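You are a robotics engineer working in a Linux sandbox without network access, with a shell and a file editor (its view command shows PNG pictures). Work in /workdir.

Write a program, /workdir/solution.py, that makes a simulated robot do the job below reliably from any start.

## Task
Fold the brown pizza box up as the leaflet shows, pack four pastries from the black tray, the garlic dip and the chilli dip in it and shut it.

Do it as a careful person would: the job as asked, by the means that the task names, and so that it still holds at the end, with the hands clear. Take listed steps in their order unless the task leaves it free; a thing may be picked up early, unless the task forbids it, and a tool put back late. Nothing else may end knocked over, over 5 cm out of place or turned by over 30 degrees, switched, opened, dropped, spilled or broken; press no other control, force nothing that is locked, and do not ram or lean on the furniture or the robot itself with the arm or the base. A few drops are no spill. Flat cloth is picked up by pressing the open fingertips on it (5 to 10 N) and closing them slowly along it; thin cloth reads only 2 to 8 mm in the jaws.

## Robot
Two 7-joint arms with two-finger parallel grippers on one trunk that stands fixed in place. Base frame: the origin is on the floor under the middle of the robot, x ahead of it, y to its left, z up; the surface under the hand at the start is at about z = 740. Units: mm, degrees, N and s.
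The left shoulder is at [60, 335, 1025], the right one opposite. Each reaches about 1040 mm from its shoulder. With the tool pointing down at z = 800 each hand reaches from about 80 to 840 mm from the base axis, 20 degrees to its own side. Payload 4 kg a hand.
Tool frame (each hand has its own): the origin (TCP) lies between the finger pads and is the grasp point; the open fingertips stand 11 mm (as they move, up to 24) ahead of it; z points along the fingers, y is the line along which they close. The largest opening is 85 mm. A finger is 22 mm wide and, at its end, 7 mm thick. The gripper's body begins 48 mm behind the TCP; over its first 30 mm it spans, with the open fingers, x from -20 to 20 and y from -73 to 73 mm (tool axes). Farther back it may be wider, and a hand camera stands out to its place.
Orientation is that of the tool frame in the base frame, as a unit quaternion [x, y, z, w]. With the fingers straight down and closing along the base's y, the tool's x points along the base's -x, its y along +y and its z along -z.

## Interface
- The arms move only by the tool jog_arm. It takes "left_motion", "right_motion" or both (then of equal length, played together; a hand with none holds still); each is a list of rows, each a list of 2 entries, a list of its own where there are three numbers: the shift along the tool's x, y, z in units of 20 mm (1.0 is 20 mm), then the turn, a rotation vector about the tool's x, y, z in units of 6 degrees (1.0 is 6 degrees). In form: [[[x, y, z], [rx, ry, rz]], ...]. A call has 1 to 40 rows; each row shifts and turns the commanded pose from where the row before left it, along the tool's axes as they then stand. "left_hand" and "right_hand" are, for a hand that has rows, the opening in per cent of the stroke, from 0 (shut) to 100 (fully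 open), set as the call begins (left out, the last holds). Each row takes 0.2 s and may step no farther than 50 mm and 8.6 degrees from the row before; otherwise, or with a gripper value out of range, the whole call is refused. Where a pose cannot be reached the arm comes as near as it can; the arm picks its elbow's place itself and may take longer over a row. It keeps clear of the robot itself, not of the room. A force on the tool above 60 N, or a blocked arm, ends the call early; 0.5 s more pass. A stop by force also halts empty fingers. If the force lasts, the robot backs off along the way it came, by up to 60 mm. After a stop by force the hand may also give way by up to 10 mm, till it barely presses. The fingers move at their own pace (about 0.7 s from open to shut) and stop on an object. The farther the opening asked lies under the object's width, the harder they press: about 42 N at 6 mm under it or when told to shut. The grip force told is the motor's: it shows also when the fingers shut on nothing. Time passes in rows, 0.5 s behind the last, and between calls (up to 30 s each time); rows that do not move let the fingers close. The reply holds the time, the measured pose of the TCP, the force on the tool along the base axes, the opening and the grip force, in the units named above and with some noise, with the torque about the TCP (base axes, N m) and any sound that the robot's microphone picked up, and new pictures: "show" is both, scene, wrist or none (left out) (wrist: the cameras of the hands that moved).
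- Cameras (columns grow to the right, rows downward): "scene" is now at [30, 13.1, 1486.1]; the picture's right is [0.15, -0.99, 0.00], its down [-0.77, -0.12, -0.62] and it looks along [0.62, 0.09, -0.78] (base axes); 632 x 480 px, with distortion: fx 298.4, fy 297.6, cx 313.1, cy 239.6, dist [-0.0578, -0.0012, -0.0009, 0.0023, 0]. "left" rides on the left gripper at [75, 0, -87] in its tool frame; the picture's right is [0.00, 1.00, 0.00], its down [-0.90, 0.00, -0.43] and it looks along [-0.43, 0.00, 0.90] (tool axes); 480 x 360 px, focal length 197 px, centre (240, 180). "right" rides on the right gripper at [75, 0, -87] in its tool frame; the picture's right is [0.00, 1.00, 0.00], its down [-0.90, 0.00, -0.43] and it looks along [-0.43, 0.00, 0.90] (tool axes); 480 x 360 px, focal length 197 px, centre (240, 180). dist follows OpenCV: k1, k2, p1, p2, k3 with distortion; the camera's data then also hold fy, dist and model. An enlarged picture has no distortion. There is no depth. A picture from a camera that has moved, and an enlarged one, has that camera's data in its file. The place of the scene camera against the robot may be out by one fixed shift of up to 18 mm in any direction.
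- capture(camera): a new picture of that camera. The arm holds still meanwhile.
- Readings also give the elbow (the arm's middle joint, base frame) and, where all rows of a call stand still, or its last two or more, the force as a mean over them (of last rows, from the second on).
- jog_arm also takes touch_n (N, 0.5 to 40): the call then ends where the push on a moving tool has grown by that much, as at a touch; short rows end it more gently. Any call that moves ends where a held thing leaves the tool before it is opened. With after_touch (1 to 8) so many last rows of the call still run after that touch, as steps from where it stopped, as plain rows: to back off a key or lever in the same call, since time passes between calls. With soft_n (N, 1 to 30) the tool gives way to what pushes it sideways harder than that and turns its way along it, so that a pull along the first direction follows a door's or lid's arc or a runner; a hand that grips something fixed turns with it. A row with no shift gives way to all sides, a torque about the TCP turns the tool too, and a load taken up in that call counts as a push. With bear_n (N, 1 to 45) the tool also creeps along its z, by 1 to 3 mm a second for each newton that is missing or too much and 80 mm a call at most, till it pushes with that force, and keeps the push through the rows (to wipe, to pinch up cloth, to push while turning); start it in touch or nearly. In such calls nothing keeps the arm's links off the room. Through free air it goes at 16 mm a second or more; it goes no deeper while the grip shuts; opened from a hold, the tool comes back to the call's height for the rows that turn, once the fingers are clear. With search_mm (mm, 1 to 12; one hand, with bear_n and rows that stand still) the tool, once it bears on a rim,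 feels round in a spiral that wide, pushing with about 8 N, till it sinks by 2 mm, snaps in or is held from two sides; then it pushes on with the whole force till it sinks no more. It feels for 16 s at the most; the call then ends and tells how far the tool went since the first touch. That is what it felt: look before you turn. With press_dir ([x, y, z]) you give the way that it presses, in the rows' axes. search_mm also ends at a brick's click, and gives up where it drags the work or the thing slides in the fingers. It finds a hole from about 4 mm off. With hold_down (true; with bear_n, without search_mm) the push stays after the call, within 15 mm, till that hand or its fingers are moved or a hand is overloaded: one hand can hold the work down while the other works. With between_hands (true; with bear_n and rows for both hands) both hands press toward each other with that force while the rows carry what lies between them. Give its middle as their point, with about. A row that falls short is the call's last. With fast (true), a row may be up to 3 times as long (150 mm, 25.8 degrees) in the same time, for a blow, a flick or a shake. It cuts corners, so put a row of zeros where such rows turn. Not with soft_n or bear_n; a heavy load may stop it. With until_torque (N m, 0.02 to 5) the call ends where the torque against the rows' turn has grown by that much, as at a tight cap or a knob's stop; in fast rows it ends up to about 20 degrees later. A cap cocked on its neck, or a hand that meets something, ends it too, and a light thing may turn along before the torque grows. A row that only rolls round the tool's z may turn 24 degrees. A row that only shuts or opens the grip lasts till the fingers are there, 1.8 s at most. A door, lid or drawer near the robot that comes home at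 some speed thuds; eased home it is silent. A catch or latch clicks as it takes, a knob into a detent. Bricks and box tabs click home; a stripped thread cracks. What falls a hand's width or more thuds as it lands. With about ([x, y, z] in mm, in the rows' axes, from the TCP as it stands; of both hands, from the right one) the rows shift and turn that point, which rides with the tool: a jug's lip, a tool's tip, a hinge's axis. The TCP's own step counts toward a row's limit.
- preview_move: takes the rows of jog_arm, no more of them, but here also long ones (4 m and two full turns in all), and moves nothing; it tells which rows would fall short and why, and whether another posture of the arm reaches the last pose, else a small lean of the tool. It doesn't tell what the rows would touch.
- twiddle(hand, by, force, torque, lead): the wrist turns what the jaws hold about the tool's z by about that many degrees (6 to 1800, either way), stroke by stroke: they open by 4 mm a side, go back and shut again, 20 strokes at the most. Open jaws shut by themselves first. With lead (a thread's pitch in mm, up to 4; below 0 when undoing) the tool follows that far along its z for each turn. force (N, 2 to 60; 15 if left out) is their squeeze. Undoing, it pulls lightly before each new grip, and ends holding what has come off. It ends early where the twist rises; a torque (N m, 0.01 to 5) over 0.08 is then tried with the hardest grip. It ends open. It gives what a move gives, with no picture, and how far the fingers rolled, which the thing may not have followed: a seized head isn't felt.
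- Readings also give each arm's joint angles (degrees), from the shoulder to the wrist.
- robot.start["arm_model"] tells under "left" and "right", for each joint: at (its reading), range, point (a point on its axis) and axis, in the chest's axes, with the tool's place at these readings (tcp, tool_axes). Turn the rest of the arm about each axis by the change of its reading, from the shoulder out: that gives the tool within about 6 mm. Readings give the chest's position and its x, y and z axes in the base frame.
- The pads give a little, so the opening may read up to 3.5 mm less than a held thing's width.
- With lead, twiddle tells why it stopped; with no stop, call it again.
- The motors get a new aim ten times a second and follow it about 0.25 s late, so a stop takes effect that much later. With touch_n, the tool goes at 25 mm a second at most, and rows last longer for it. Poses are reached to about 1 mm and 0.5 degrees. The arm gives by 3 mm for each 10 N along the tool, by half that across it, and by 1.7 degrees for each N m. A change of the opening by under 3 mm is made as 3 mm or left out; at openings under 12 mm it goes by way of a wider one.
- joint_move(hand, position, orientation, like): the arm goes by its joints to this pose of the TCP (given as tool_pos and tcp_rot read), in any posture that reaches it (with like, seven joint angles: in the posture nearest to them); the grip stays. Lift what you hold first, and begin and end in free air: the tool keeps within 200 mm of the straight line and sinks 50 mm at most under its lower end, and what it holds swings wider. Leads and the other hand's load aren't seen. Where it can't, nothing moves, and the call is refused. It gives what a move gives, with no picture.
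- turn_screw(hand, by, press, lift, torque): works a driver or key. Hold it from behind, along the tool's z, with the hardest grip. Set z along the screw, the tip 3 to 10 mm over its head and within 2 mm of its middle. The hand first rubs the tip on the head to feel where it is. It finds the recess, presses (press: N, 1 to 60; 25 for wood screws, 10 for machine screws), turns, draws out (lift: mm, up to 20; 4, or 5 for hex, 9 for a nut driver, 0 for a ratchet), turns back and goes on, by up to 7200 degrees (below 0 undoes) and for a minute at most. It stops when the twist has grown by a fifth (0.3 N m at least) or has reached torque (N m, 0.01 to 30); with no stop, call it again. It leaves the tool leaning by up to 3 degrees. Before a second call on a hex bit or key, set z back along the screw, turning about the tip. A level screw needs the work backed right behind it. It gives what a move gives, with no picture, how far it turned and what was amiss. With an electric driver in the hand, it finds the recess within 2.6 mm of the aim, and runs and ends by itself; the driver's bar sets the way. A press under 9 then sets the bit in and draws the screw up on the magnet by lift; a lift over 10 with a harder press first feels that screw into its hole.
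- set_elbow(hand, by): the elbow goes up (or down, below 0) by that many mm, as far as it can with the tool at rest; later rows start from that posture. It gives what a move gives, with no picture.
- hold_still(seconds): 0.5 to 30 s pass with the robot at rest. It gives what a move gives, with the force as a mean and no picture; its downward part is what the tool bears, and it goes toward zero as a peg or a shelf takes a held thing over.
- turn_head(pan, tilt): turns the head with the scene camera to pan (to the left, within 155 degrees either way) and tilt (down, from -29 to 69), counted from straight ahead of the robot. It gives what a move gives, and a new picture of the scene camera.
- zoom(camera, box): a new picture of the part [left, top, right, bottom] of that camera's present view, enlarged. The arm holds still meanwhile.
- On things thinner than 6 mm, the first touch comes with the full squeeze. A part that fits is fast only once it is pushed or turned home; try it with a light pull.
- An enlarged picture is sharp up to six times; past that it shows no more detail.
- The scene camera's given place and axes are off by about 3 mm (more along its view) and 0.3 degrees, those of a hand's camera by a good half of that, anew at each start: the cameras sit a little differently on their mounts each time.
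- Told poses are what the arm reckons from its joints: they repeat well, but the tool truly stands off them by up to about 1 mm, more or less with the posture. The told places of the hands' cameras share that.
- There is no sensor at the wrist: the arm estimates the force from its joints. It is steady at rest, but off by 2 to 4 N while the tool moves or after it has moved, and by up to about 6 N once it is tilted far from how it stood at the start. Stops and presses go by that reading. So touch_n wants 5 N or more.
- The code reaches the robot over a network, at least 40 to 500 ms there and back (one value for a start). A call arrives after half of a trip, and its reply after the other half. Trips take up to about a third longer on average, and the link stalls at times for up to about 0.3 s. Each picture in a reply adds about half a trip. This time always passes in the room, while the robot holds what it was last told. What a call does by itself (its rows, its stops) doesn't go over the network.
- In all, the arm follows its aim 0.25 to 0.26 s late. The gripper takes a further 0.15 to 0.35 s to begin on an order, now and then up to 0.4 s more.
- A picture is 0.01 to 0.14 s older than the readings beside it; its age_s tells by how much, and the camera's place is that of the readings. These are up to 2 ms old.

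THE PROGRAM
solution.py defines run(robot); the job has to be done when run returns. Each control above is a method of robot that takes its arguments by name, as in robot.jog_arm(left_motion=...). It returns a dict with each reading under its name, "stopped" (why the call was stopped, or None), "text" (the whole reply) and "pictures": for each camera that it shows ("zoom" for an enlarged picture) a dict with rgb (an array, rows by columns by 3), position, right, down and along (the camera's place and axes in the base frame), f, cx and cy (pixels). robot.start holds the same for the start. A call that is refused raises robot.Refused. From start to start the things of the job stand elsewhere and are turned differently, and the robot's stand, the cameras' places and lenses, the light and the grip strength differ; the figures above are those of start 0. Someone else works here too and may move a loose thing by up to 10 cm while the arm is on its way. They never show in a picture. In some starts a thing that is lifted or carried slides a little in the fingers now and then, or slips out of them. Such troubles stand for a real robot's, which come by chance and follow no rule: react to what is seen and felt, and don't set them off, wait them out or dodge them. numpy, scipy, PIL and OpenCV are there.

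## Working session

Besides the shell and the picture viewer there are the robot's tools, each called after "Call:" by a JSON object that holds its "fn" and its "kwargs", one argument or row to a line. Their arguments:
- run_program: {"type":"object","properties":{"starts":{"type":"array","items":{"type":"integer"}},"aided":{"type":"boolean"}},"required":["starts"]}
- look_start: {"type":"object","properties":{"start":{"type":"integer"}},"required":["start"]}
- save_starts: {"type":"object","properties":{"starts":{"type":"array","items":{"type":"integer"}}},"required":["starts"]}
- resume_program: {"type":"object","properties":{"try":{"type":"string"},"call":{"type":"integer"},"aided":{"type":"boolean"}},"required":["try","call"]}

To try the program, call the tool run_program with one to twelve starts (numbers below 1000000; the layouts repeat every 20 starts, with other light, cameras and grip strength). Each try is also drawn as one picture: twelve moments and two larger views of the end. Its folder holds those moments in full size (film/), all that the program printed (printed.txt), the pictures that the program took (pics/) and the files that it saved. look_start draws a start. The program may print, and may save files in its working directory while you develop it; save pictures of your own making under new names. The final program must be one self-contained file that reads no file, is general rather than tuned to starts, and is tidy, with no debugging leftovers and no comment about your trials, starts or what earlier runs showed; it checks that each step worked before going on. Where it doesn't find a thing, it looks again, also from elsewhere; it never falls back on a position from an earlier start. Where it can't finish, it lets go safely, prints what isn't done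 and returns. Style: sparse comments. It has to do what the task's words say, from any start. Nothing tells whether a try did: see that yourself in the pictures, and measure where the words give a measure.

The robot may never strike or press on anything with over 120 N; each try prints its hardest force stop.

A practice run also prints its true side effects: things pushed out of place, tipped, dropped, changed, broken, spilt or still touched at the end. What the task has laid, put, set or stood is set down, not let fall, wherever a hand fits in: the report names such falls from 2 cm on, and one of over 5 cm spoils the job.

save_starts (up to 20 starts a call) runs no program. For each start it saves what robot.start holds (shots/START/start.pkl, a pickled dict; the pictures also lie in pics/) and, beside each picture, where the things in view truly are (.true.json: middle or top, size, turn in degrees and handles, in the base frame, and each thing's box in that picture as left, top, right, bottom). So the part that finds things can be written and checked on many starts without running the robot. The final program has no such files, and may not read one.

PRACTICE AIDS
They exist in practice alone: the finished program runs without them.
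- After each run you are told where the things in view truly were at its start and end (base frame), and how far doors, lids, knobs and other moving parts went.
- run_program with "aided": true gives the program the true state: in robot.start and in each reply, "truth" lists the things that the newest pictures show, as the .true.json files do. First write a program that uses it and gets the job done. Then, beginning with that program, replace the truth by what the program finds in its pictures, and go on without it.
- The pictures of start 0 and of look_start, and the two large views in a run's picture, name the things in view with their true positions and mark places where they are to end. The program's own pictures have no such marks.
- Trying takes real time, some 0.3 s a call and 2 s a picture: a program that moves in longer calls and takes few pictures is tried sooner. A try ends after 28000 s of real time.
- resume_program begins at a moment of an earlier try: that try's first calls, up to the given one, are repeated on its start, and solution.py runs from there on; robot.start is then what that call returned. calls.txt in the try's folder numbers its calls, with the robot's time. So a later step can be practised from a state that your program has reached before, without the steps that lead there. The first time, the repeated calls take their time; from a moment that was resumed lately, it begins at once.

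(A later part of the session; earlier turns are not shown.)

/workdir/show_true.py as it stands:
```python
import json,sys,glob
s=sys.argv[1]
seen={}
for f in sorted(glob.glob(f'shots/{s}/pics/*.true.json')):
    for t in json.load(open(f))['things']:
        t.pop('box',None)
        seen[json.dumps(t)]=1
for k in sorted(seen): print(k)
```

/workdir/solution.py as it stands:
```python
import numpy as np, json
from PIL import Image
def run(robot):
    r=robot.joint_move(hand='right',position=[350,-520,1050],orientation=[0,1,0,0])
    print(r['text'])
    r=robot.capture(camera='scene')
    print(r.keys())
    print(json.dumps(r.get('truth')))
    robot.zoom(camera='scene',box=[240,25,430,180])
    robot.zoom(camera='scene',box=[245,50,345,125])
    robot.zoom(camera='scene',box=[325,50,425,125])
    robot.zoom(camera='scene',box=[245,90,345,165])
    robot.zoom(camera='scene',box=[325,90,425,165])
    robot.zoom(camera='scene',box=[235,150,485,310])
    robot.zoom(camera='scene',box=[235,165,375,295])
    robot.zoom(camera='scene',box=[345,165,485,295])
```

Call:
{"fn": "run_program", "kwargs": {
  "starts": [1],
  "aided": true
}}

```text
start 1: the program ran to its end; ended at 10 s after 10 calls; force stops 0; side effects: none; picture: runs/002_start1/film.png
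truly, at the start (base frame, mm): brown pizza box middle [455.0, -43.0, 741.0], turned -179.0 degrees; pastry middle [435.0, 349.0, 755.0], turned -111.0 degrees; brown pizza box inside top [455.0, -45.0, 743.0], turned -179.0 degrees; pastry middle [631.0, 293.0, 755.0], turned -102.0 degrees; pastry middle [566.0, 312.0, 755.0], turned -105.0 degrees; pastry middle [500.0, 330.0, 755.0], turned -108.0 degrees; garlic dip middle [498.0, -479.0, 756.0], turned 131.0 degrees; chilli dip middle [566.0, -419.0, 756.0], turned 131.0 degrees; black tray middle [533.0, 321.0, 745.0], turned -106.0 degrees; brown pizza box inner wall middle [454.0, 121.0, 741.0], turned to -0.0 degrees (shut 90.0, open 0.0); brown pizza box wall top middle [454.0, 93.0, 741.0], turned to -0.0 degrees (shut 90.0, open 0.0); brown pizza box front wall middle [454.0, 64.0, 741.0], turned to -0.0 degrees (shut 90.0, open 0.0); brown pizza box back wall middle [457.0, -151.0, 741.0], turned to -0.0 degrees (shut 90.0, open 0.0); brown pizza box left front ear middle [581.0, 65.0, 741.0], turned to -0.0 degrees (shut 90.0, open 0.0); brown pizza box right back ear middle [330.0, -152.0, 741.0], turned to 0.0 degrees (shut 90.0, open 0.0); brown pizza box lid middle [458.0, -253.0, 741.0], turned to 0.0 degrees (shut 90.0, open 0.0)
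truly, at the end (base frame, mm): brown pizza box middle [455.0, -43.0, 741.0], turned -179.0 degrees; pastry middle [435.0, 349.0, 755.0], turned -111.0 degrees; brown pizza box inside top [455.0, -45.0, 743.0], turned -179.0 degrees; pastry middle [631.0, 293.0, 755.0], turned -102.0 degrees; pastry middle [566.0, 312.0, 755.0], turned -105.0 degrees; pastry middle [500.0, 330.0, 755.0], turned -108.0 degrees; garlic dip middle [498.0, -479.0, 756.0], turned 131.0 degrees; chilli dip middle [566.0, -419.0, 756.0], turned 131.0 degrees; black tray middle [533.0, 321.0, 745.0], turned -106.0 degrees; brown pizza box inner wall middle [454.0, 121.0, 741.0], turned to -0.0 degrees (shut 90.0, open 0.0); brown pizza box wall top middle [454.0, 93.0, 741.0], turned to -0.0 degrees (shut 90.0, open 0.0); brown pizza box front wall middle [454.0, 64.0, 741.0], turned to -0.0 degrees (shut 90.0, open 0.0); brown pizza box left front ear middle [581.0, 65.0, 741.0], turned to -0.0 degrees (shut 90.0, open 0.0); white tray middle [532.0, -449.0, 745.0], turned 131.0 degrees; brown pizza box right front ear middle [327.0, 63.0, 741.0], turned to -0.0 degrees (shut 90.0, open 0.0); brown pizza box lid flap middle [459.0, -350.0, 741.0], turned to 0.0 degrees (shut 90.0, open 0.0)
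truly, parts that move: brown pizza box inner wall turns from 90 (shut) to 0 (open) degrees: -0 at the start, -0 to -0 on the way, -0 at the end; brown pizza box wall top turns from 90 (shut) to 0 (open) degrees: -0 at the start, -0 to -0 on the way, -0 at the end; brown pizza box front wall turns from 90 (shut) to 0 (open) degrees: -0 at the start, -0 to -0 on the way, -0 at the end; brown pizza box back wall turns from 90 (shut) to 0 (open) degrees: -0 at the start, -0 to -0 on the way, -0 at the end; brown pizza box left front ear turns from 90 (shut) to 0 (open) degrees: -0 at the start, -0 to -0 on the way, -0 at the end; brown pizza box right back ear turns from 90 (shut) to 0 (open) degrees: 0 at the start, 0 to 0 on the way, 0 at the end; brown pizza box lid turns from 90 (shut) to 0 (open) degrees: 0 at the start, 0 to 0 on the way, 0 at the end; brown pizza box lid flap turns from 90 (shut) to 0 (open) degrees: 0 at the start, 0 to 0 on the way, 0 at the end
743.0]}, {"name": "pastry", "centre": [435.0, 349.0, 755.0], "size": [66.0, 36.0, 23.0], "yaw": -111.0, "tilt": 0, "foot_top_z": [744.0, 767.0]}, {"name": "brown pizza box inside", "top": [455.0, -45.0, 743.0], "size": [176.0, 126.0], "yaw": -179.0}, {"name": "pastry", "centre": [631.0, 293.0, 755.0], "size": [66.0, 36.0, 23.0], "yaw": -102.0, "tilt": 0, "foot_top_z": [744.0, 767.0]}, {"name": "pastry", "centre": [566.0, 312.0, 755.0], "size": [66.0, 36.0, 23.0], "yaw": -105.0, "tilt": 0, "foot_top_z": [744.0, 767.0]}, {"name": "pastry", "centre": [500.0, 330.0, 755.0], "size": [66.0, 36.0, 23.0], "yaw": -108.0, "tilt": 0, "foot_top_z": [744.0, 767.0]}, {"name": "garlic dip", "centre": [498.0, -479.0, 756.0], "size": [44.0, 44.0, 25.0], "yaw": 131.0, "tilt": 0, "foot_top_z": [744.0, 769.0]}, {"name": "chilli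 dip", "centre": [566.0, -419.0, 756.0], "size": [44.0, 44.0, 25.0], "yaw": 131.0, "tilt": 0, "foot_top_z": [744.0, 769.0]}, {"name": "black tray", "centre": [533.0, 321.0, 745.0], "size": [130.0, 300.0, 11.0], "yaw": -106.0, "tilt": 0, "foot_top_z": [740.0, 751.0]}, {"name": "brown pizza box inner wall", "centre": [454.0, 121.0, 741.0], "handles": [[453.0, 138.0, 741.0]], "moves": "turns", "axis": [1.0, 0.01, 0.0], "pivot": [454.0, 96.0, 741.0], "now": -0.0, "shut_open": [90.0, 0.0]}, {"name": "brown pizza box wall top", "centre": [454.0, 93.0, 741.0], "moves": "turns", "axis": [1.0, 0.01, 0.0], "pivot": [454.0, 89.0, 741.0], "now": -0.0, "shut_open": [90.0, 0.0]}, {"name": "brown pizza box front wall", "centre": [454.0, 64.0, 741.0], "moves": "turns", "axis": [1.0, 0.01, 0.0], "pivot": [454.0, 38.0, 741.0], "now": -0.0, "shut_open": [90.0, 0.0]}, {"name": "brown pizza box left front ear", "centre": [581.0, 65.0, 741.0], "handles": [[571.0, 88.0, 741.0]], "moves": "turns", "axis": [1.0, 0.01, 0.0], "pivot": [582.0, 36.0, 741.0], "now": -0.0, "shut_open": [90.0, 0.0]}, {"name": "white tray", "centre": [532.0, -449.0, 745.0], "size": [110.0, 200.0, 11.0], "yaw": 131.0, "tilt": 0, "foot_top_z": [740.0, 751.0]}, {"name": "brown pizza box right front ear", "centre": [327.0, 63.0, 741.0], "handles": [[331.0, 85.0, 741.0]], "moves": "turns", "axis": [1.0, 0.01, 0.0], "pivot": [327.0, 33.0, 741.0], "now": -0.0, "shut_open": [90.0, 0.0]}, {"name": "brown pizza box lid flap", "centre": [459.0, -350.0, 741.0], "handles": [[459.0, -364.0, 741.0]], "moves": "turns", "axis": [-1.0, -0.01, 0.0], "pivot": [458.0, -329.0, 741.0], "now": 0.0, "shut_open": [90.0, 0.0]}]
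```

```bash
cd /workdir; ls -R runs/002_start1 | head -50; cat runs/002_start1/calls.txt; head -c 1500 runs/002_start1/printed.txt; cat runs/002_start1/pics/003*.json
```

```text
runs/002_start1:
calls.txt
film
film.png
pics
printed.txt
solution.py

runs/002_start1/film:
00_0s.png
01_0s.png
02_5s.png
03_5s.png
04_5s.png
05_5s.png
06_6s.png
07_6s.png
08_6s.png
09_6s.png
10_10s.png
11_10s.png

runs/002_start1/pics:
000_left.json
000_left.png
000_right.json
000_right.png
000_scene.json
000_scene.png
003_scene.json
003_scene.png
004_zoom.json
004_zoom.png
005_zoom.json
005_zoom.png
006_zoom.json
006_zoom.png
007_zoom.json
007_zoom.png
008_zoom.json
008_zoom.png
009_zoom.json
009_zoom.png
010_zoom.json
010_zoom.png
011_zoom.json
011_zoom.png
1 5.3 s joint_move
2 5.6 s capture
3 6.1 s zoom
4 6.7 s zoom
5 7.2 s zoom
6 7.8 s zoom
7 8.3 s zoom
8 8.9 s zoom
9 9.4 s zoom
10 9.9 s zoom
t: 5.3
left_tool_pos: [482.8, 249.2, 1017.2]
left_tcp_rot: [0.0, 1.0, 0.0, 0.0]
left_force: [0.4, 0.6, -0.4]
left_wrist_torque: [-0.08, -0.03, -0.13]
left_grip_width: 85.3
left_finger_force: 0.1
left_joint angles: [-10.4, 21.0, -29.8, 89.1, 10.7, 72.7, 159.1]
left_elbow: [203.9, 363.1, 1419.2]
right_tool_pos: [349.7, -519.5, 1049.7]
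right_tcp_rot: [0.001, 1.0, -0.001, 0.001]
right_force: [0.6, -1.5, -0.2]
right_wrist_torque: [0.24, 0.16, 0.06]
right_grip_width: 85.3
right_finger_force: 0.1
right_joint angles: [88.6, -47.7, 68.5, 101.2, 44.2, 97.7, 158.4]
right_elbow: [62.0, -637.1, 1311.9]
chest position: [0.0, 0.0, 1024.9]
chest axes: [[1.0, 0.0, 0.0], [0.0, 1.0, 0.0], [0.0, 0.0, 1.0]]
head pan, tilt: [0.3, 61.0]
dict_keys(['stopped', 'text', 'taken', 'truth', 'pictures'])
[{"name": "brown pizza box", "centre": [455.0, -43.0, 741.0], "size": [203.0, 163.0, 3.0], "yaw": -179.0, "tilt": 0, "foot_top_z": [740.0, 743.0]}, {"name": "pastry", "centre": [435.0, 349.0, 755.0], "size": [66.0, 36.0, 23.0], "yaw": -111.0, "tilt": 0, "foot_top_z": [744.0, 767.0]}, {"name": "brown pizza box inside", "top": [455.0, -45.0, 743.0], "size": [176.0, 126.0], "yaw": -179.0}, {"name": "pastry", "centre": [631.0, 293.0, 755.0], "size": [66.0, 36.0, 23.0], "yaw": -102.0, "tilt": 0, "foot_top_z": [744.0, 767.0]}, {"name": "pastry", "centre": [566.0, 312.0, 755.0], "size": [66.0, 36.0, 23.0], "yaw": -105.0, "tilt": 0, "foot_top_z": [744.0, 767.0]}, {"name": "pastry", "centre": [500.0, 330.0, 755.0],{"position": [18.2, 0.4, 1472.4], "right": [0.0055, -1.0, 0.0], "down": [-0.8748, -0.0048, -0.4845], "along": [0.4845, 0.0027, -0.8748], "f": 347.0, "cx": 313.1, "cy": 239.6, "fy": 346.0, "dist": [-0.0578, -0.0012, -0.0009, 0.0023, 0], "model": "radial", "age_s": 0.021}
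```

View /workdir/runs/002_start1/pics/004_zoom.png

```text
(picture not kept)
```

View /workdir/runs/002_start1/pics/009_zoom.png

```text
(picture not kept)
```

```bash
cd /workdir; python3 - <<'E'
from PIL import Image
ims=[Image.open(f'runs/002_start1/pics/00{i}_zoom.png') for i in (5,6,7,8)]
print([i.size for i in ims])
w,h=ims[0].size
W=Image.new('RGB',(w*2,h*2))
for j,im in enumerate(ims): W.paste(im,(w*(j%2),h*(j//2)))
W.save('/tmp/a.png')
E
cat runs/002_start1/pics/005_zoom.json
```

```text
[(632, 479), (632, 479), (632, 479), (632, 479)]
{"position": [18.2, 0.4, 1472.4], "right": [0.0055, -1.0, 0.0], "down": [-0.8748, -0.0048, -0.4845], "along": [0.4845, 0.0027, -0.8748], "f": 2118.2, "cx": 430.5, "cy": 1183.9, "age_s": 0.04}
```

View /tmp/a.png

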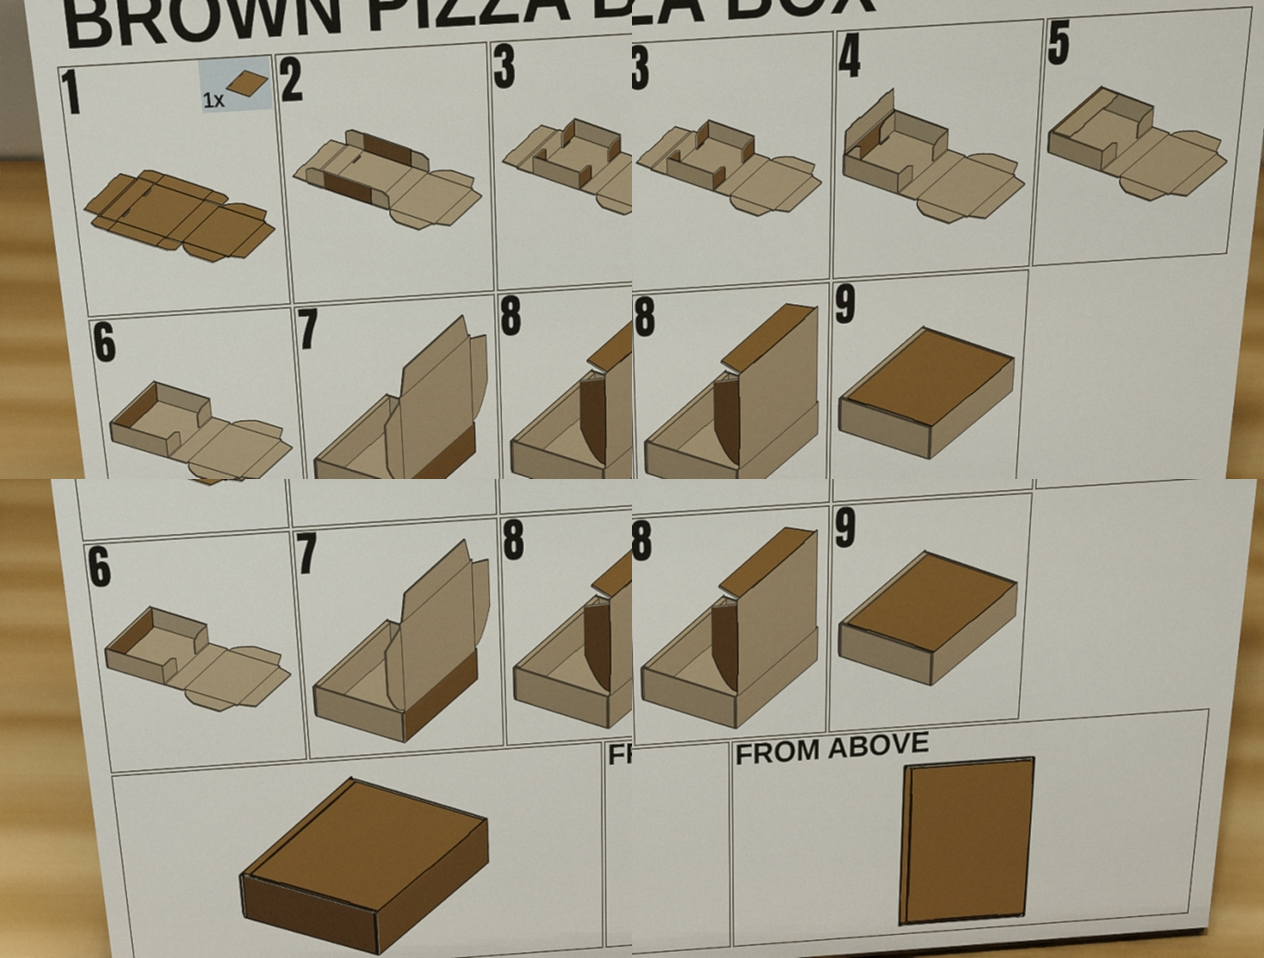

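```bash
cd /workdir; python3 - <<'E'
from PIL import Image
ims=[Image.open(f'shots/{i}/pics/000_scene.png').crop((60,20,632,380)) for i in range(9,20)]
W=Image.new('RGB',(572*3,360*4))
for j,im in enumerate(ims):
    W.paste(im,(572*(j%3),360*(j//3)))
W.save(f'/tmp/m1.png')
ims=[Image.open(f'runs/002_start1/pics/0{i}_zoom.png') for i in (10,11)]
w,h=ims[0].size
W=Image.new('RGB',(w*2,h))
for j,im in enumerate(ims): W.paste(im,(w*(j%2),h*(j//2)))
W.save('/tmp/a.png')
E
python3 show_true.py 18
```

```text
{"name": "brown pizza box back wall", "centre": [464.0, 29.0, 741.0], "moves": "turns", "axis": [1.0, -0.09, 0.0], "pivot": [461.0, 4.0, 741.0], "now": -0.0, "shut_open": [90.0, 0.0]}
{"name": "brown pizza box front wall", "centre": [444.0, -185.0, 741.0], "moves": "turns", "axis": [-1.0, 0.09, 0.0], "pivot": [446.0, -159.0, 741.0], "now": -0.0, "shut_open": [90.0, 0.0]}
{"name": "brown pizza box inner wall", "centre": [439.0, -242.0, 741.0], "handles": [[437.0, -259.0, 741.0]], "moves": "turns", "axis": [-1.0, 0.09, 0.0], "pivot": [441.0, -216.0, 741.0], "now": -0.0, "shut_open": [90.0, 0.0]}
{"name": "brown pizza box inside", "top": [454.0, -76.0, 743.0], "size": [176.0, 126.0], "yaw": -5.0}
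{"name": "brown pizza box left front ear", "centre": [317.0, -173.0, 741.0], "handles": [[325.0, -196.0, 741.0]], "moves": "turns", "axis": [-1.0, 0.09, 0.0], "pivot": [319.0, -144.0, 741.0], "now": -0.0, "shut_open": [90.0, 0.0]}
{"name": "brown pizza box left side", "centre": [327.0, -66.0, 741.0], "moves": "turns", "axis": [0.09, 1.0, 0.0], "pivot": [353.0, -68.0, 741.0], "now": 0.0, "shut_open": [90.0, 0.0]}
{"name": "brown pizza box lid flap", "centre": [482.0, 228.0, 741.0], "handles": [[484.0, 242.0, 741.0]], "moves": "turns", "axis": [1.0, -0.09, 0.0], "pivot": [480.0, 207.0, 741.0], "now": 0.0, "shut_open": [90.0, 0.0]}
{"name": "brown pizza box right side", "centre": [580.0, -89.0, 741.0], "moves": "turns", "axis": [-0.09, -1.0, 0.0], "pivot": [555.0, -87.0, 741.0], "now": 0.0, "shut_open": [90.0, 0.0]}
{"name": "brown pizza box wall top", "centre": [441.0, -213.0, 741.0], "moves": "turns", "axis": [-1.0, 0.09, 0.0], "pivot": [441.0, -210.0, 741.0], "now": -0.0, "shut_open": [90.0, 0.0]}
{"name": "brown pizza box", "centre": [454.0, -78.0, 741.0], "size": [203.0, 163.0, 3.0], "yaw": -5.0, "tilt": 0, "foot_top_z": [740.0, 743.0]}
{"name": "chilli dip", "centre": [529.0, -352.0, 756.0], "size": [44.0, 44.0, 25.0], "yaw": 115.0, "tilt": 0, "foot_top_z": [744.0, 769.0]}
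{"name": "garlic dip", "centre": [447.0, -390.0, 756.0], "size": [44.0, 44.0, 25.0], "yaw": 115.0, "tilt": 0, "foot_top_z": [744.0, 769.0]}
{"name": "pastry", "centre": [417.0, 380.0, 755.0], "size": [66.0, 36.0, 23.0], "yaw": 108.0, "tilt": 0, "foot_top_z": [744.0, 767.0]}
{"name": "pastry", "centre": [483.0, 396.0, 755.0], "size": [66.0, 36.0, 23.0], "yaw": 105.0, "tilt": 0, "foot_top_z": [744.0, 767.0]}
{"name": "pastry", "centre": [549.0, 413.0, 755.0], "size": [66.0, 36.0, 23.0], "yaw": 102.0, "tilt": 0, "foot_top_z": [744.0, 767.0]}
{"name": "pastry", "centre": [615.0, 429.0, 755.0], "size": [66.0, 36.0, 23.0], "yaw": 99.0, "tilt": 0, "foot_top_z": [744.0, 767.0]}
```

View /tmp/m1.png

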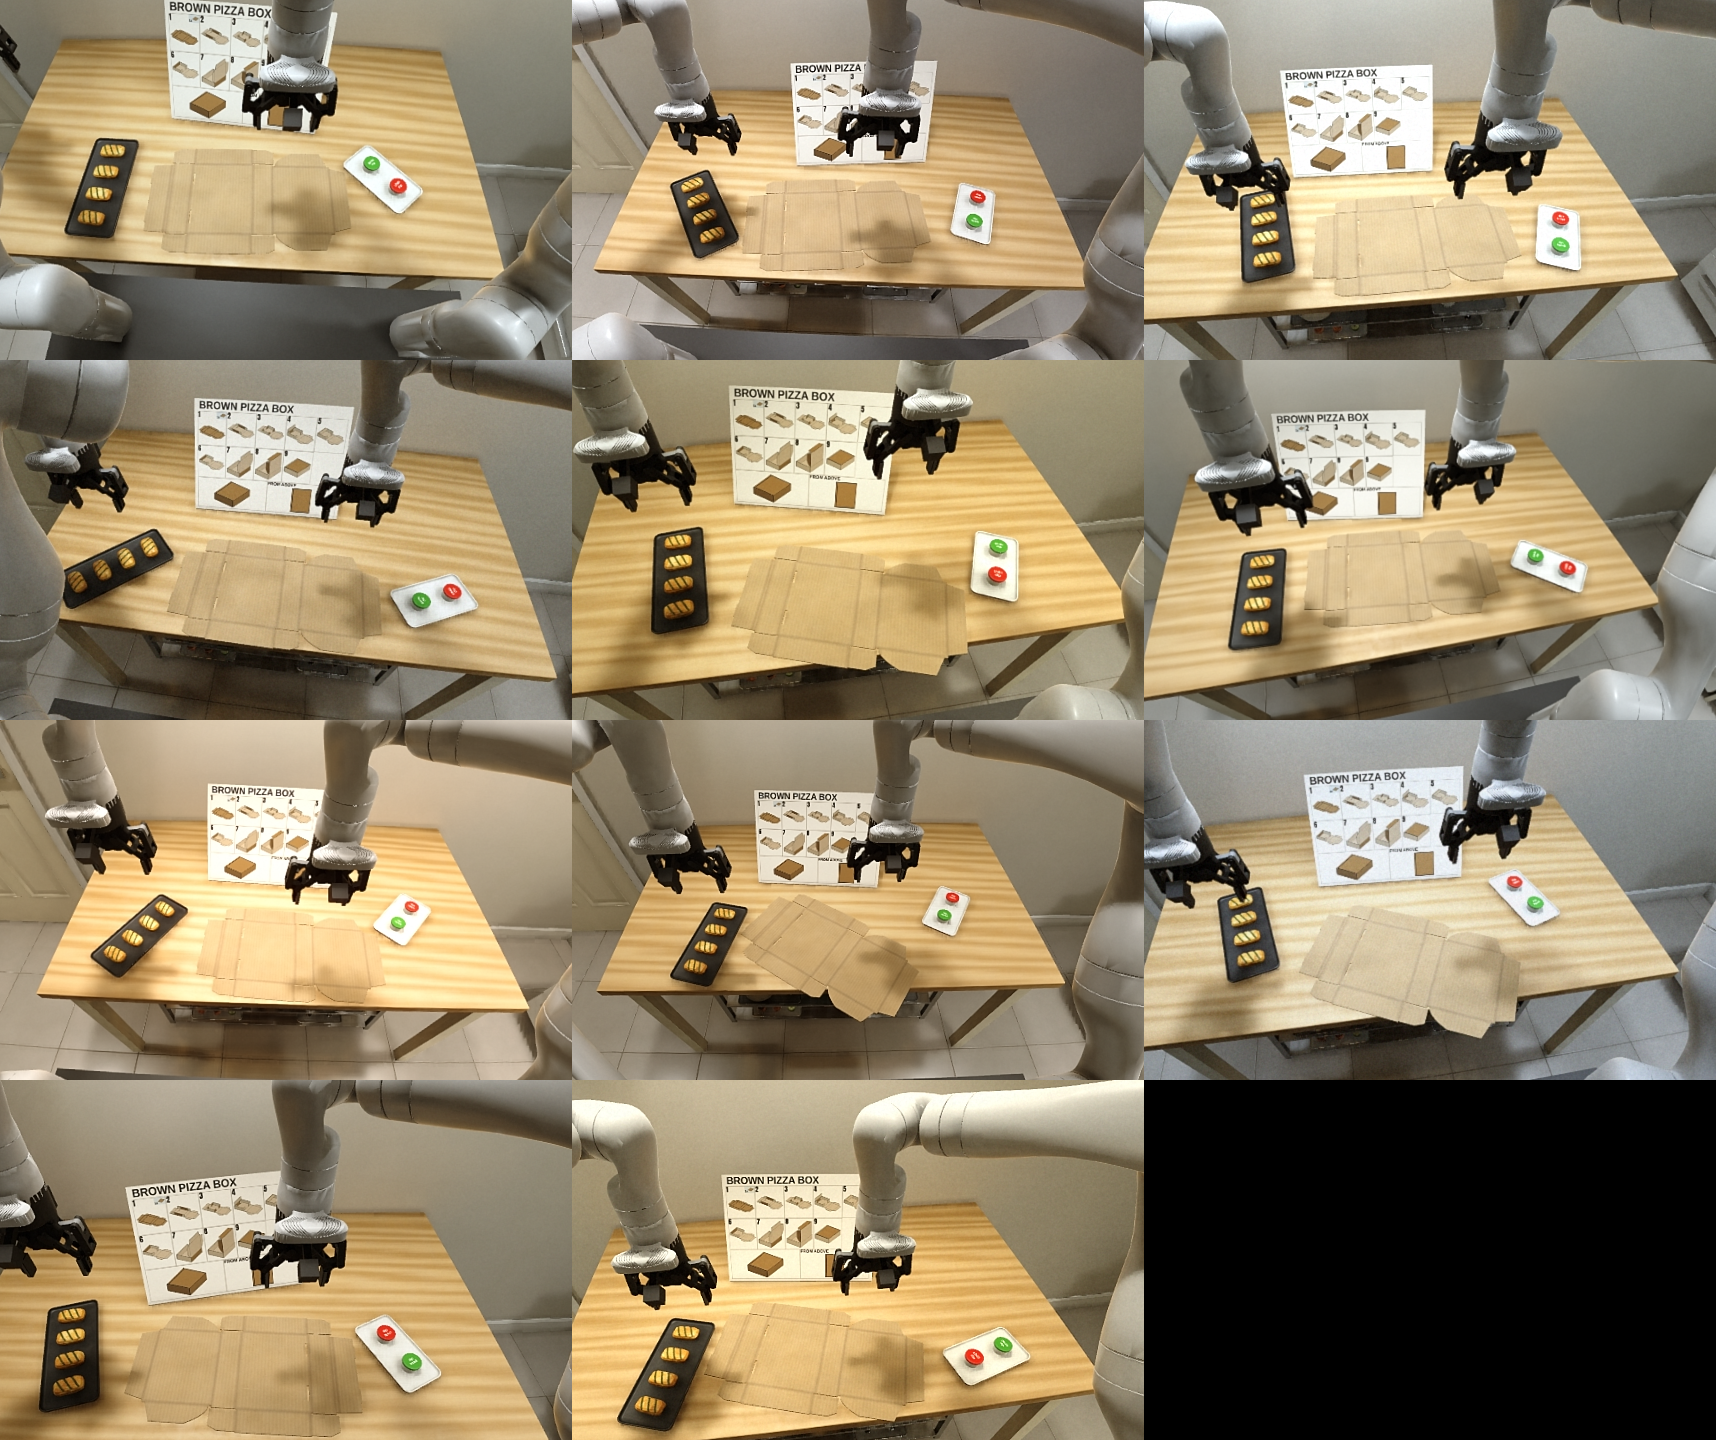

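View /tmp/a.png

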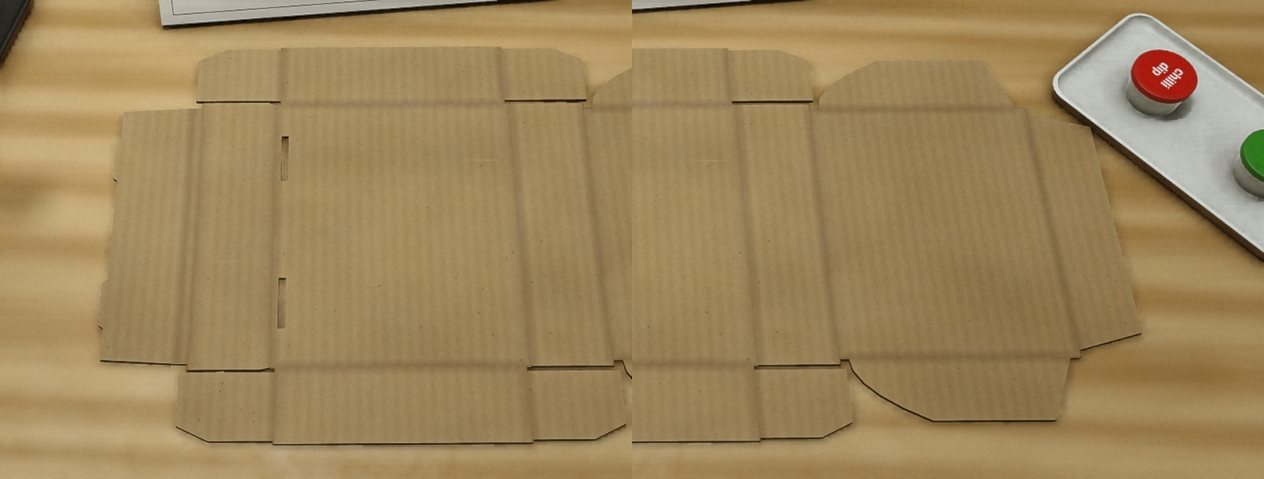

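View /workdir/runs/002_start1/film.png

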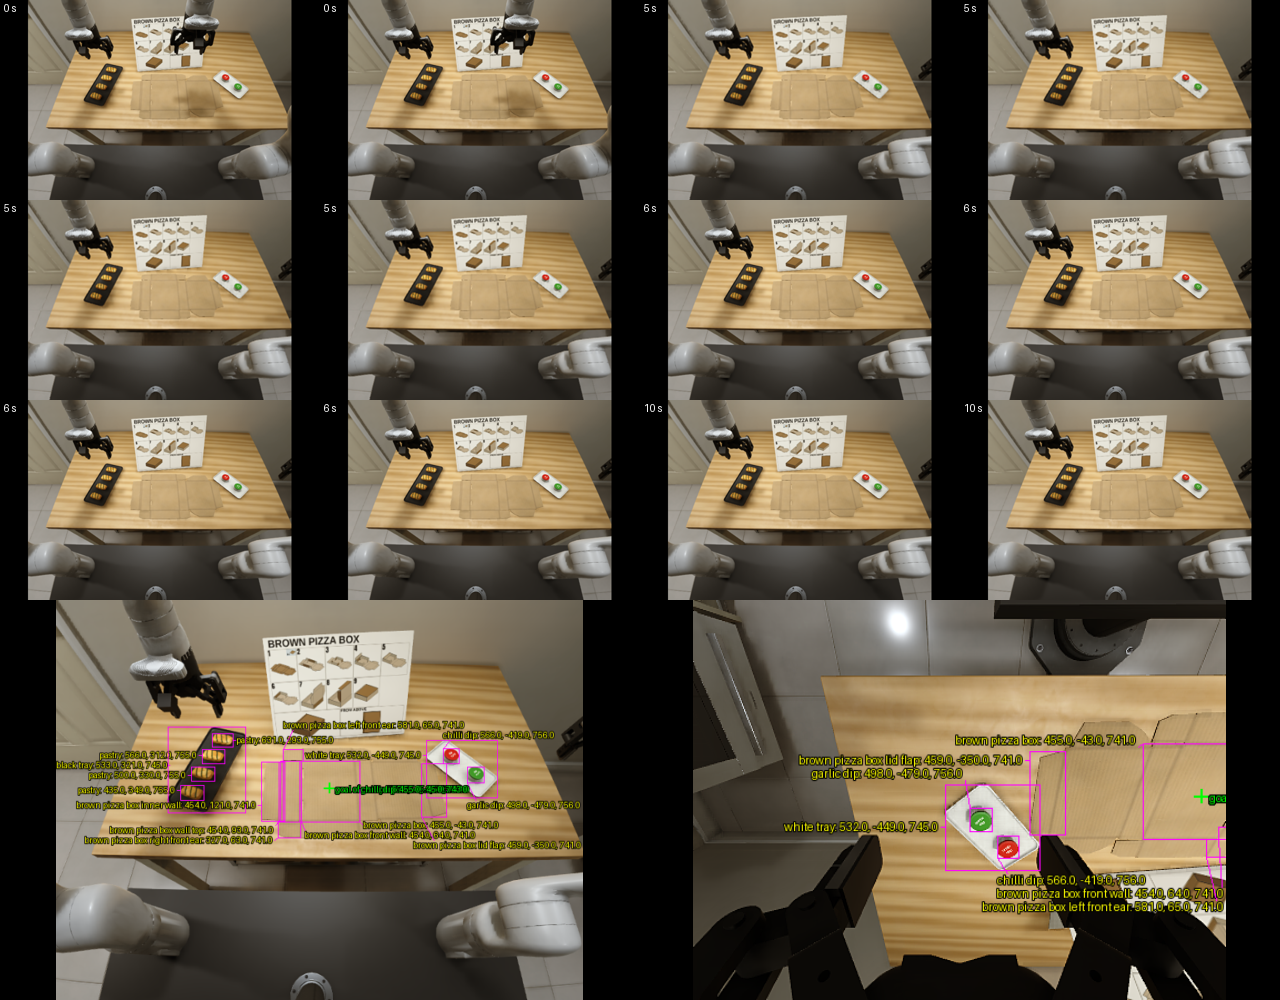

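```bash
cd /workdir; mkdir -p dev
cat > dev/lib0.py <<'E'
import numpy as np, json, cv2
from scipy.spatial.transform import Rotation as Rot
np.set_printoptions(precision=1, suppress=True, linewidth=200)
Z = np.array([0., 0., 1.])
def V(*a): return np.array(a, float)
def unit(v):
    v = np.asarray(v, float); return v / np.linalg.norm(v)
def rot(axis, deg): return Rot.from_rotvec(unit(axis) * np.radians(deg)).as_matrix()
def frame(z, x):
    z = unit(z); x = unit(np.asarray(x, float) - z * np.dot(z, x))
    return np.column_stack([x, np.cross(z, x), z])
def ang(A, B): return np.degrees(Rot.from_matrix(A.T @ B).magnitude())
SHORT = {'right side':'Rs','left side':'Ls','right front ear':'Rfe','left front ear':'Lfe','right back ear':'Rbe','left back ear':'Lbe','front wall':'fw','wall top':'wt','inner wall':'iw','back wall':'bw','lid':'lid','lid flap':'flap','right lid wing':'Rw','left lid wing':'Lw'}
class Bot:
    def __init__(s, robot):
        s.r = robot; s.last = dict(robot.start); s.cmd = {}
        if 'left_tool_pos' not in s.last: s.last.update(robot.hold_still(seconds=0.5))
        s.sync('left'); s.sync('right'); s.n = 0
    def pose(s, h): return V(*s.last[h + '_tool_pos']), Rot.from_quat(s.last[h + '_tcp_rot']).as_matrix()
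    def sync(s, h): s.cmd[h] = s.pose(h)
    def force(s, h): return V(*s.last[h + '_force'])
    def take(s, r):
        s.last.update(r); return r
    def st(s, h, tag=''):
        p, R = s.pose(h)
        print(f"{tag} t={s.last['t']} {h[0]} p={p} d={p - s.cmd[h][0]} a={ang(R, s.cmd[h][1]):.1f} F={s.force(h)} w={s.last[h + '_grip_width']}/{s.last[h + '_finger_force']}", s.last.get('stopped') or '', s.extra())
    def extra(s):
        keys = ('t:', 'left_', 'right_', 'chest', 'head')
        return ' | '.join(l for l in s.last['text'].split('\n') if not l.startswith(keys))
    def jm(s, h, p, R, like=None):
        kw = dict(like=list(map(float, like))) if like is not None else {}
        s.take(s.r.joint_move(hand=h, position=[float(x) for x in p], orientation=Rot.from_matrix(R).as_quat().tolist(), **kw))
        s.cmd[h] = (V(*p), R)
    def dense(s, h, way, step, turn):
        p0, R0 = s.cmd[h]; out = []
        for w in way:
            p, R = (w if isinstance(w, tuple) else (w, R0))
            p = V(*p); rv = Rot.from_matrix(R0.T @ R).as_rotvec()
            n = max(1, int(np.ceil(max(np.linalg.norm(p - p0) / step, np.degrees(np.linalg.norm(rv)) / turn) - 1e-6)))
            out += [(p0 + (p - p0) * k / n, R0 @ Rot.from_rotvec(rv * k / n).as_matrix()) for k in range(1, n + 1)]
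            p0, R0 = p, R
        return out
    def go(s, left=None, right=None, step=30, turn=7, lg=None, rg=None, **kw):
        P = {h: s.dense(h, w, step, turn) for h, w in (('left', left), ('right', right)) if w is not None}
        n = max(len(v) for v in P.values())
        for h in P: P[h] += [P[h][-1]] * (n - len(P[h]))
        for i in range(0, n, 40):
            a = dict(kw)
            for h, g in (('left', lg), ('right', rg)):
                if h not in P: continue
                p0, R0 = s.cmd[h]; rows = []
                for p, R in P[h][i:i + 40]:
                    rows.append([(R0.T @ (p - p0) / 20).tolist(), (Rot.from_matrix(R0.T @ R).as_rotvec(degrees=True) / 6).tolist()]); p0, R0 = p, R
                a[h + '_motion'] = rows; s.cmd[h] = (p0, R0)
                if g is not None: a[h + '_hand'] = float(g)
            r = s.take(s.r.jog_arm(**a))
            if r['stopped']: break
        return r
    def mv(s, h, way, g=None, **kw):
        return s.go(**{h: way, h[0] + 'g': g}, **kw)
    def zoom_at(s, c, half=260):
        cam = s.cam; d = V(*c) - cam['position']; z = d @ cam['along']
        u = cam['cx'] + cam['f'] * (d @ cam['right']) / z; v = cam['cy'] + cam['f'] * (d @ cam['down']) / z; k = cam['f'] * half / z
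        return s.r.zoom(camera='scene', box=[int(max(0, u - k)), int(max(0, v - k * .75)), int(min(631, u + k)), int(min(479, v + k * .75))])
    def truth(s, r, tag=''):
        T = {t['name']: t for t in r.get('truth') or []}
        b = T.get('brown pizza box')
        print('   T', tag, (b['centre'], b['yaw'], b['tilt']) if b else None, ' '.join(f"{v}={T['brown pizza box ' + k]['now']:.0f}" for k, v in SHORT.items() if 'brown pizza box ' + k in T))
        return T
E
cat > dev/kin.py <<'E'
import numpy as np, pickle
from scipy.spatial.transform import Rotation as Rot
M = pickle.load(open('/workdir/shots/0/start.pkl','rb'))['arm_model']
def fk(h,q):
    m=M[h]; R=np.eye(3); t=np.zeros(3); pts=[]; ax=[]
    for a,p,q0,qi in zip(m['axis'],m['point'],m['at'],q):
        a=np.array(a); p=np.array(p); pts.append(R@p+t+[0,0,1024.9]); ax.append(R@a)
        Q=Rot.from_rotvec(a/np.linalg.norm(a)*np.radians(qi-q0)).as_matrix()
        t=t+R@(p-Q@p); R=R@Q
    return R@np.array(m['tcp'])+t+[0,0,1024.9], R@np.array(m['tool_axes']).T, np.array(pts), np.array(ax)
if __name__=='__main__':
    np.set_printoptions(precision=2,suppress=True)
    for h in M:
        p,R,pts,ax=fk(h,[0]*7); print(h,p,R,pts,ax,sep='\n')
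    print(fk('right',[88.6,-47.7,68.5,101.2,44.2,97.7,158.4])[:2])
    for s in range(20):
        d=pickle.load(open(f'/workdir/shots/{s}/start.pkl','rb')); print(s,d['left_joint angles'],d['right_joint angles'])
E
python3 dev/kin.py
```

```text
left
[  60.04  328.66 2069.6 ]
[[-1.  0.  0.]
 [-0. -1. -0.]
 [ 0. -0.  1.]]
[[  60.    330.    896.5 ]
 [  59.97  335.4  1024.9 ]
 [  59.98  341.73 1235.27]
 [  59.94  335.36 1445.7 ]
 [  59.98  328.92 1654.19]
 [  59.96  328.79 1760.1 ]
 [  59.96  328.66 1927.5 ]]
[[ 0.  0. -1.]
 [-0.  1.  0.]
 [-0. -0.  1.]
 [-0.  1.  0.]
 [-0. -0.  1.]
 [-0.  1. -0.]
 [ 0. -0.  1.]]
right
[  59.88 -328.66 2069.55]
[[-1. -0. -0.]
 [ 0. -1.  0.]
 [-0.  0.  1.]]
[[  60.   -330.    896.5 ]
 [  60.   -335.37 1024.9 ]
 [  59.97 -341.72 1235.24]
 [  59.99 -335.34 1445.68]
 [  59.94 -329.   1654.06]
 [  60.02 -328.79 1760.05]
 [  59.98 -328.65 1927.45]]
[[ 0.  0.  1.]
 [ 0.  1.  0.]
 [-0. -0. -1.]
 [ 0.  1. -0.]
 [ 0. -0. -1.]
 [ 0.  1. -0.]
 [ 0. -0. -1.]]
(array([ 350.09, -519.77, 1049.77]), array([[-1.,  0.,  0.],
       [ 0.,  1., -0.],
       [-0., -0., -1.]]))
0 [1.4, 34.3, 41.5, 75.6, -22.5, 78.3, -140.4] [45.0, 19.6, -0.8, 77.9, 0.2, 82.5, 134.2]
1 [-10.4, 21.0, -29.8, 89.1, 10.7, 72.7, 159.1] [6.6, 19.7, -31.3, 79.3, 10.1, 83.9, 142.6]
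2 [1.3, 13.8, -27.3, 89.2, 6.5, 78.6, 150.9] [-0.1, 20.7, -40.4, 80.2, 13.5, 84.0, 140.1]
3 [14.5, 30.1, 35.9, 84.6, -18.1, 71.2, -156.4] [13.8, 24.2, -27.1, 82.1, 11.1, 76.4, 138.5]
4 [0.4, 33.4, 42.6, 77.1, -22.4, 78.0, -137.9] [44.5, 20.0, -1.5, 80.4, 0.6, 79.6, 134.0]
5 [10.0, 27.9, 40.8, 88.2, -19.0, 70.9, -146.3] [40.5, 19.6, -4.6, 88.6, 1.6, 71.9, 134.6]
6 [-31.9, 27.2, -60.0, 91.6, 24.2, 75.4, 148.2] [-7.0, 30.8, -45.2, 75.2, 21.6, 82.4, 143.3]
7 [8.6, 39.6, 50.4, 74.6, -30.0, 79.2, -139.5] [29.9, 29.9, -11.5, 80.3, 6.1, 70.5, 137.9]
8 [13.9, 33.5, 46.7, 77.3, -24.1, 79.2, -147.7] [20.2, 23.6, -19.0, 78.9, 7.6, 78.7, 140.8]
9 [-4.3, 31.6, 43.1, 72.1, -21.1, 84.2, -134.9] [39.5, 18.8, -6.4, 85.5, 2.3, 75.7, 134.0]
10 [-34.2, 40.8, -71.4, 88.7, 39.1, 78.9, 139.3] [20.1, 23.8, -19.7, 78.0, 8.0, 79.5, 140.3]
11 [-12.1, 27.1, -39.8, 87.9, 17.9, 71.5, 149.8] [-16.0, 16.0, -48.8, 89.4, 12.1, 80.1, 146.2]
12 [33.6, 35.3, 71.0, 91.3, -34.0, 78.1, -138.5] [5.9, 35.4, -33.9, 74.3, 19.5, 76.0, 140.4]
13 [-5.6, 24.7, -32.7, 79.9, 13.2, 79.2, 152.7] [-17.8, 28.0, -52.8, 78.2, 22.0, 84.3, 146.2]
14 [6.7, 20.2, -31.6, 80.4, 10.5, 82.3, 142.0] [-24.6, 32.6, -62.3, 86.1, 29.2, 78.9, 140.4]
15 [-7.4, 16.3, -22.1, 82.2, 6.2, 82.6, 165.3] [5.6, 21.7, -33.5, 84.6, 12.1, 77.3, 140.2]
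16 [140.5, -46.0, 83.4, 87.8, 45.9, 96.2, 126.4] [4.2, 33.3, -36.0, 70.4, 19.0, 81.9, 141.8]
17 [-7.5, 21.9, -28.5, 86.5, 10.6, 74.3, 157.7] [-28.1, 31.0, -67.3, 81.0, 28.5, 86.4, 142.2]
18 [133.6, -44.4, 78.8, 88.8, 44.1, 98.7, 129.1] [11.2, 23.3, -29.8, 81.0, 11.6, 78.8, 138.8]
19 [-3.6, 27.5, -32.3, 83.5, 14.8, 73.3, 149.9] [-6.0, 33.6, -43.4, 81.9, 23.3, 73.8, 140.9]
```

```bash
cd /workdir; cat > dev/e1.py <<'E'
def run(robot):
    b = Bot(robot); b.cam = robot.start['pictures']['scene']
    C = V(455, -43, 740)
    RL = frame(-Z, V(1, 0, 0)); RR = frame(-Z, V(-1, 0, 0))
    b.jm('right', (285, -60, 900), RR); b.st('right')
    b.jm('left', (520, 0, 900), RL); b.st('left'); print(b.last['left_joint angles'], b.last['right_joint angles'])
    b.go(left=[V(520, 0, 780)], right=[V(290, -60, 780)], lg=0, rg=0); b.st('left'); b.st('right')
    b.mv('left', [V(520, 0, 760)], step=1.5, touch_n=6); b.st('left', 'touch')
    b.sync('left')
    b.mv('left', [b.cmd['left'][0]] * 8, bear_n=20, hold_down=True); b.st('left', 'bear')
    b.mv('right', [V(290, -60, 755)], step=1.5, touch_n=5); b.st('right', 'touch')
    b.sync('right'); p = b.cmd['right'][0]
    b.mv('right', [p] * 3); b.st('right', 'still'); b.st('left')
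    b.mv('right', [p - Z] * 3); b.st('right', '-1')
    b.mv('right', [p - Z] * 3); b.st('right', '-1')
    b.mv('right', [p] * 3); b.st('right', '0')
    b.mv('right', [p + Z] * 3); b.st('right', '+1')
    b.mv('right', [p] * 3); b.st('right', '0')
    b.truth(robot.capture(camera='left'))
    for dx in (1, 2, 3, 4, 5):
        b.mv('right', [p + V(dx, 0, 0)] * 3); b.st('right', f'dx{dx}')
    b.truth(robot.capture(camera='right'))
    for a in (5, 10, 20, 30, 45, 60):
        q = p + V(5 + 51 * (1 - np.cos(np.radians(a))), 0, 51 * np.sin(np.radians(a)))
        b.mv('right', [q] * 3, step=3); b.st('right', f'a{a}')
        b.truth(robot.capture(camera='left'))
    b.truth(b.zoom_at(C))
E
cat > mk.sh <<'E'
#!/bin/bash
cd /workdir; cat "$@" > solution.py; python3 -m py_compile solution.py && echo ok
E
chmod +x mk.sh; ./mk.sh dev/lib0.py dev/e1.py
```

```text
ok
```

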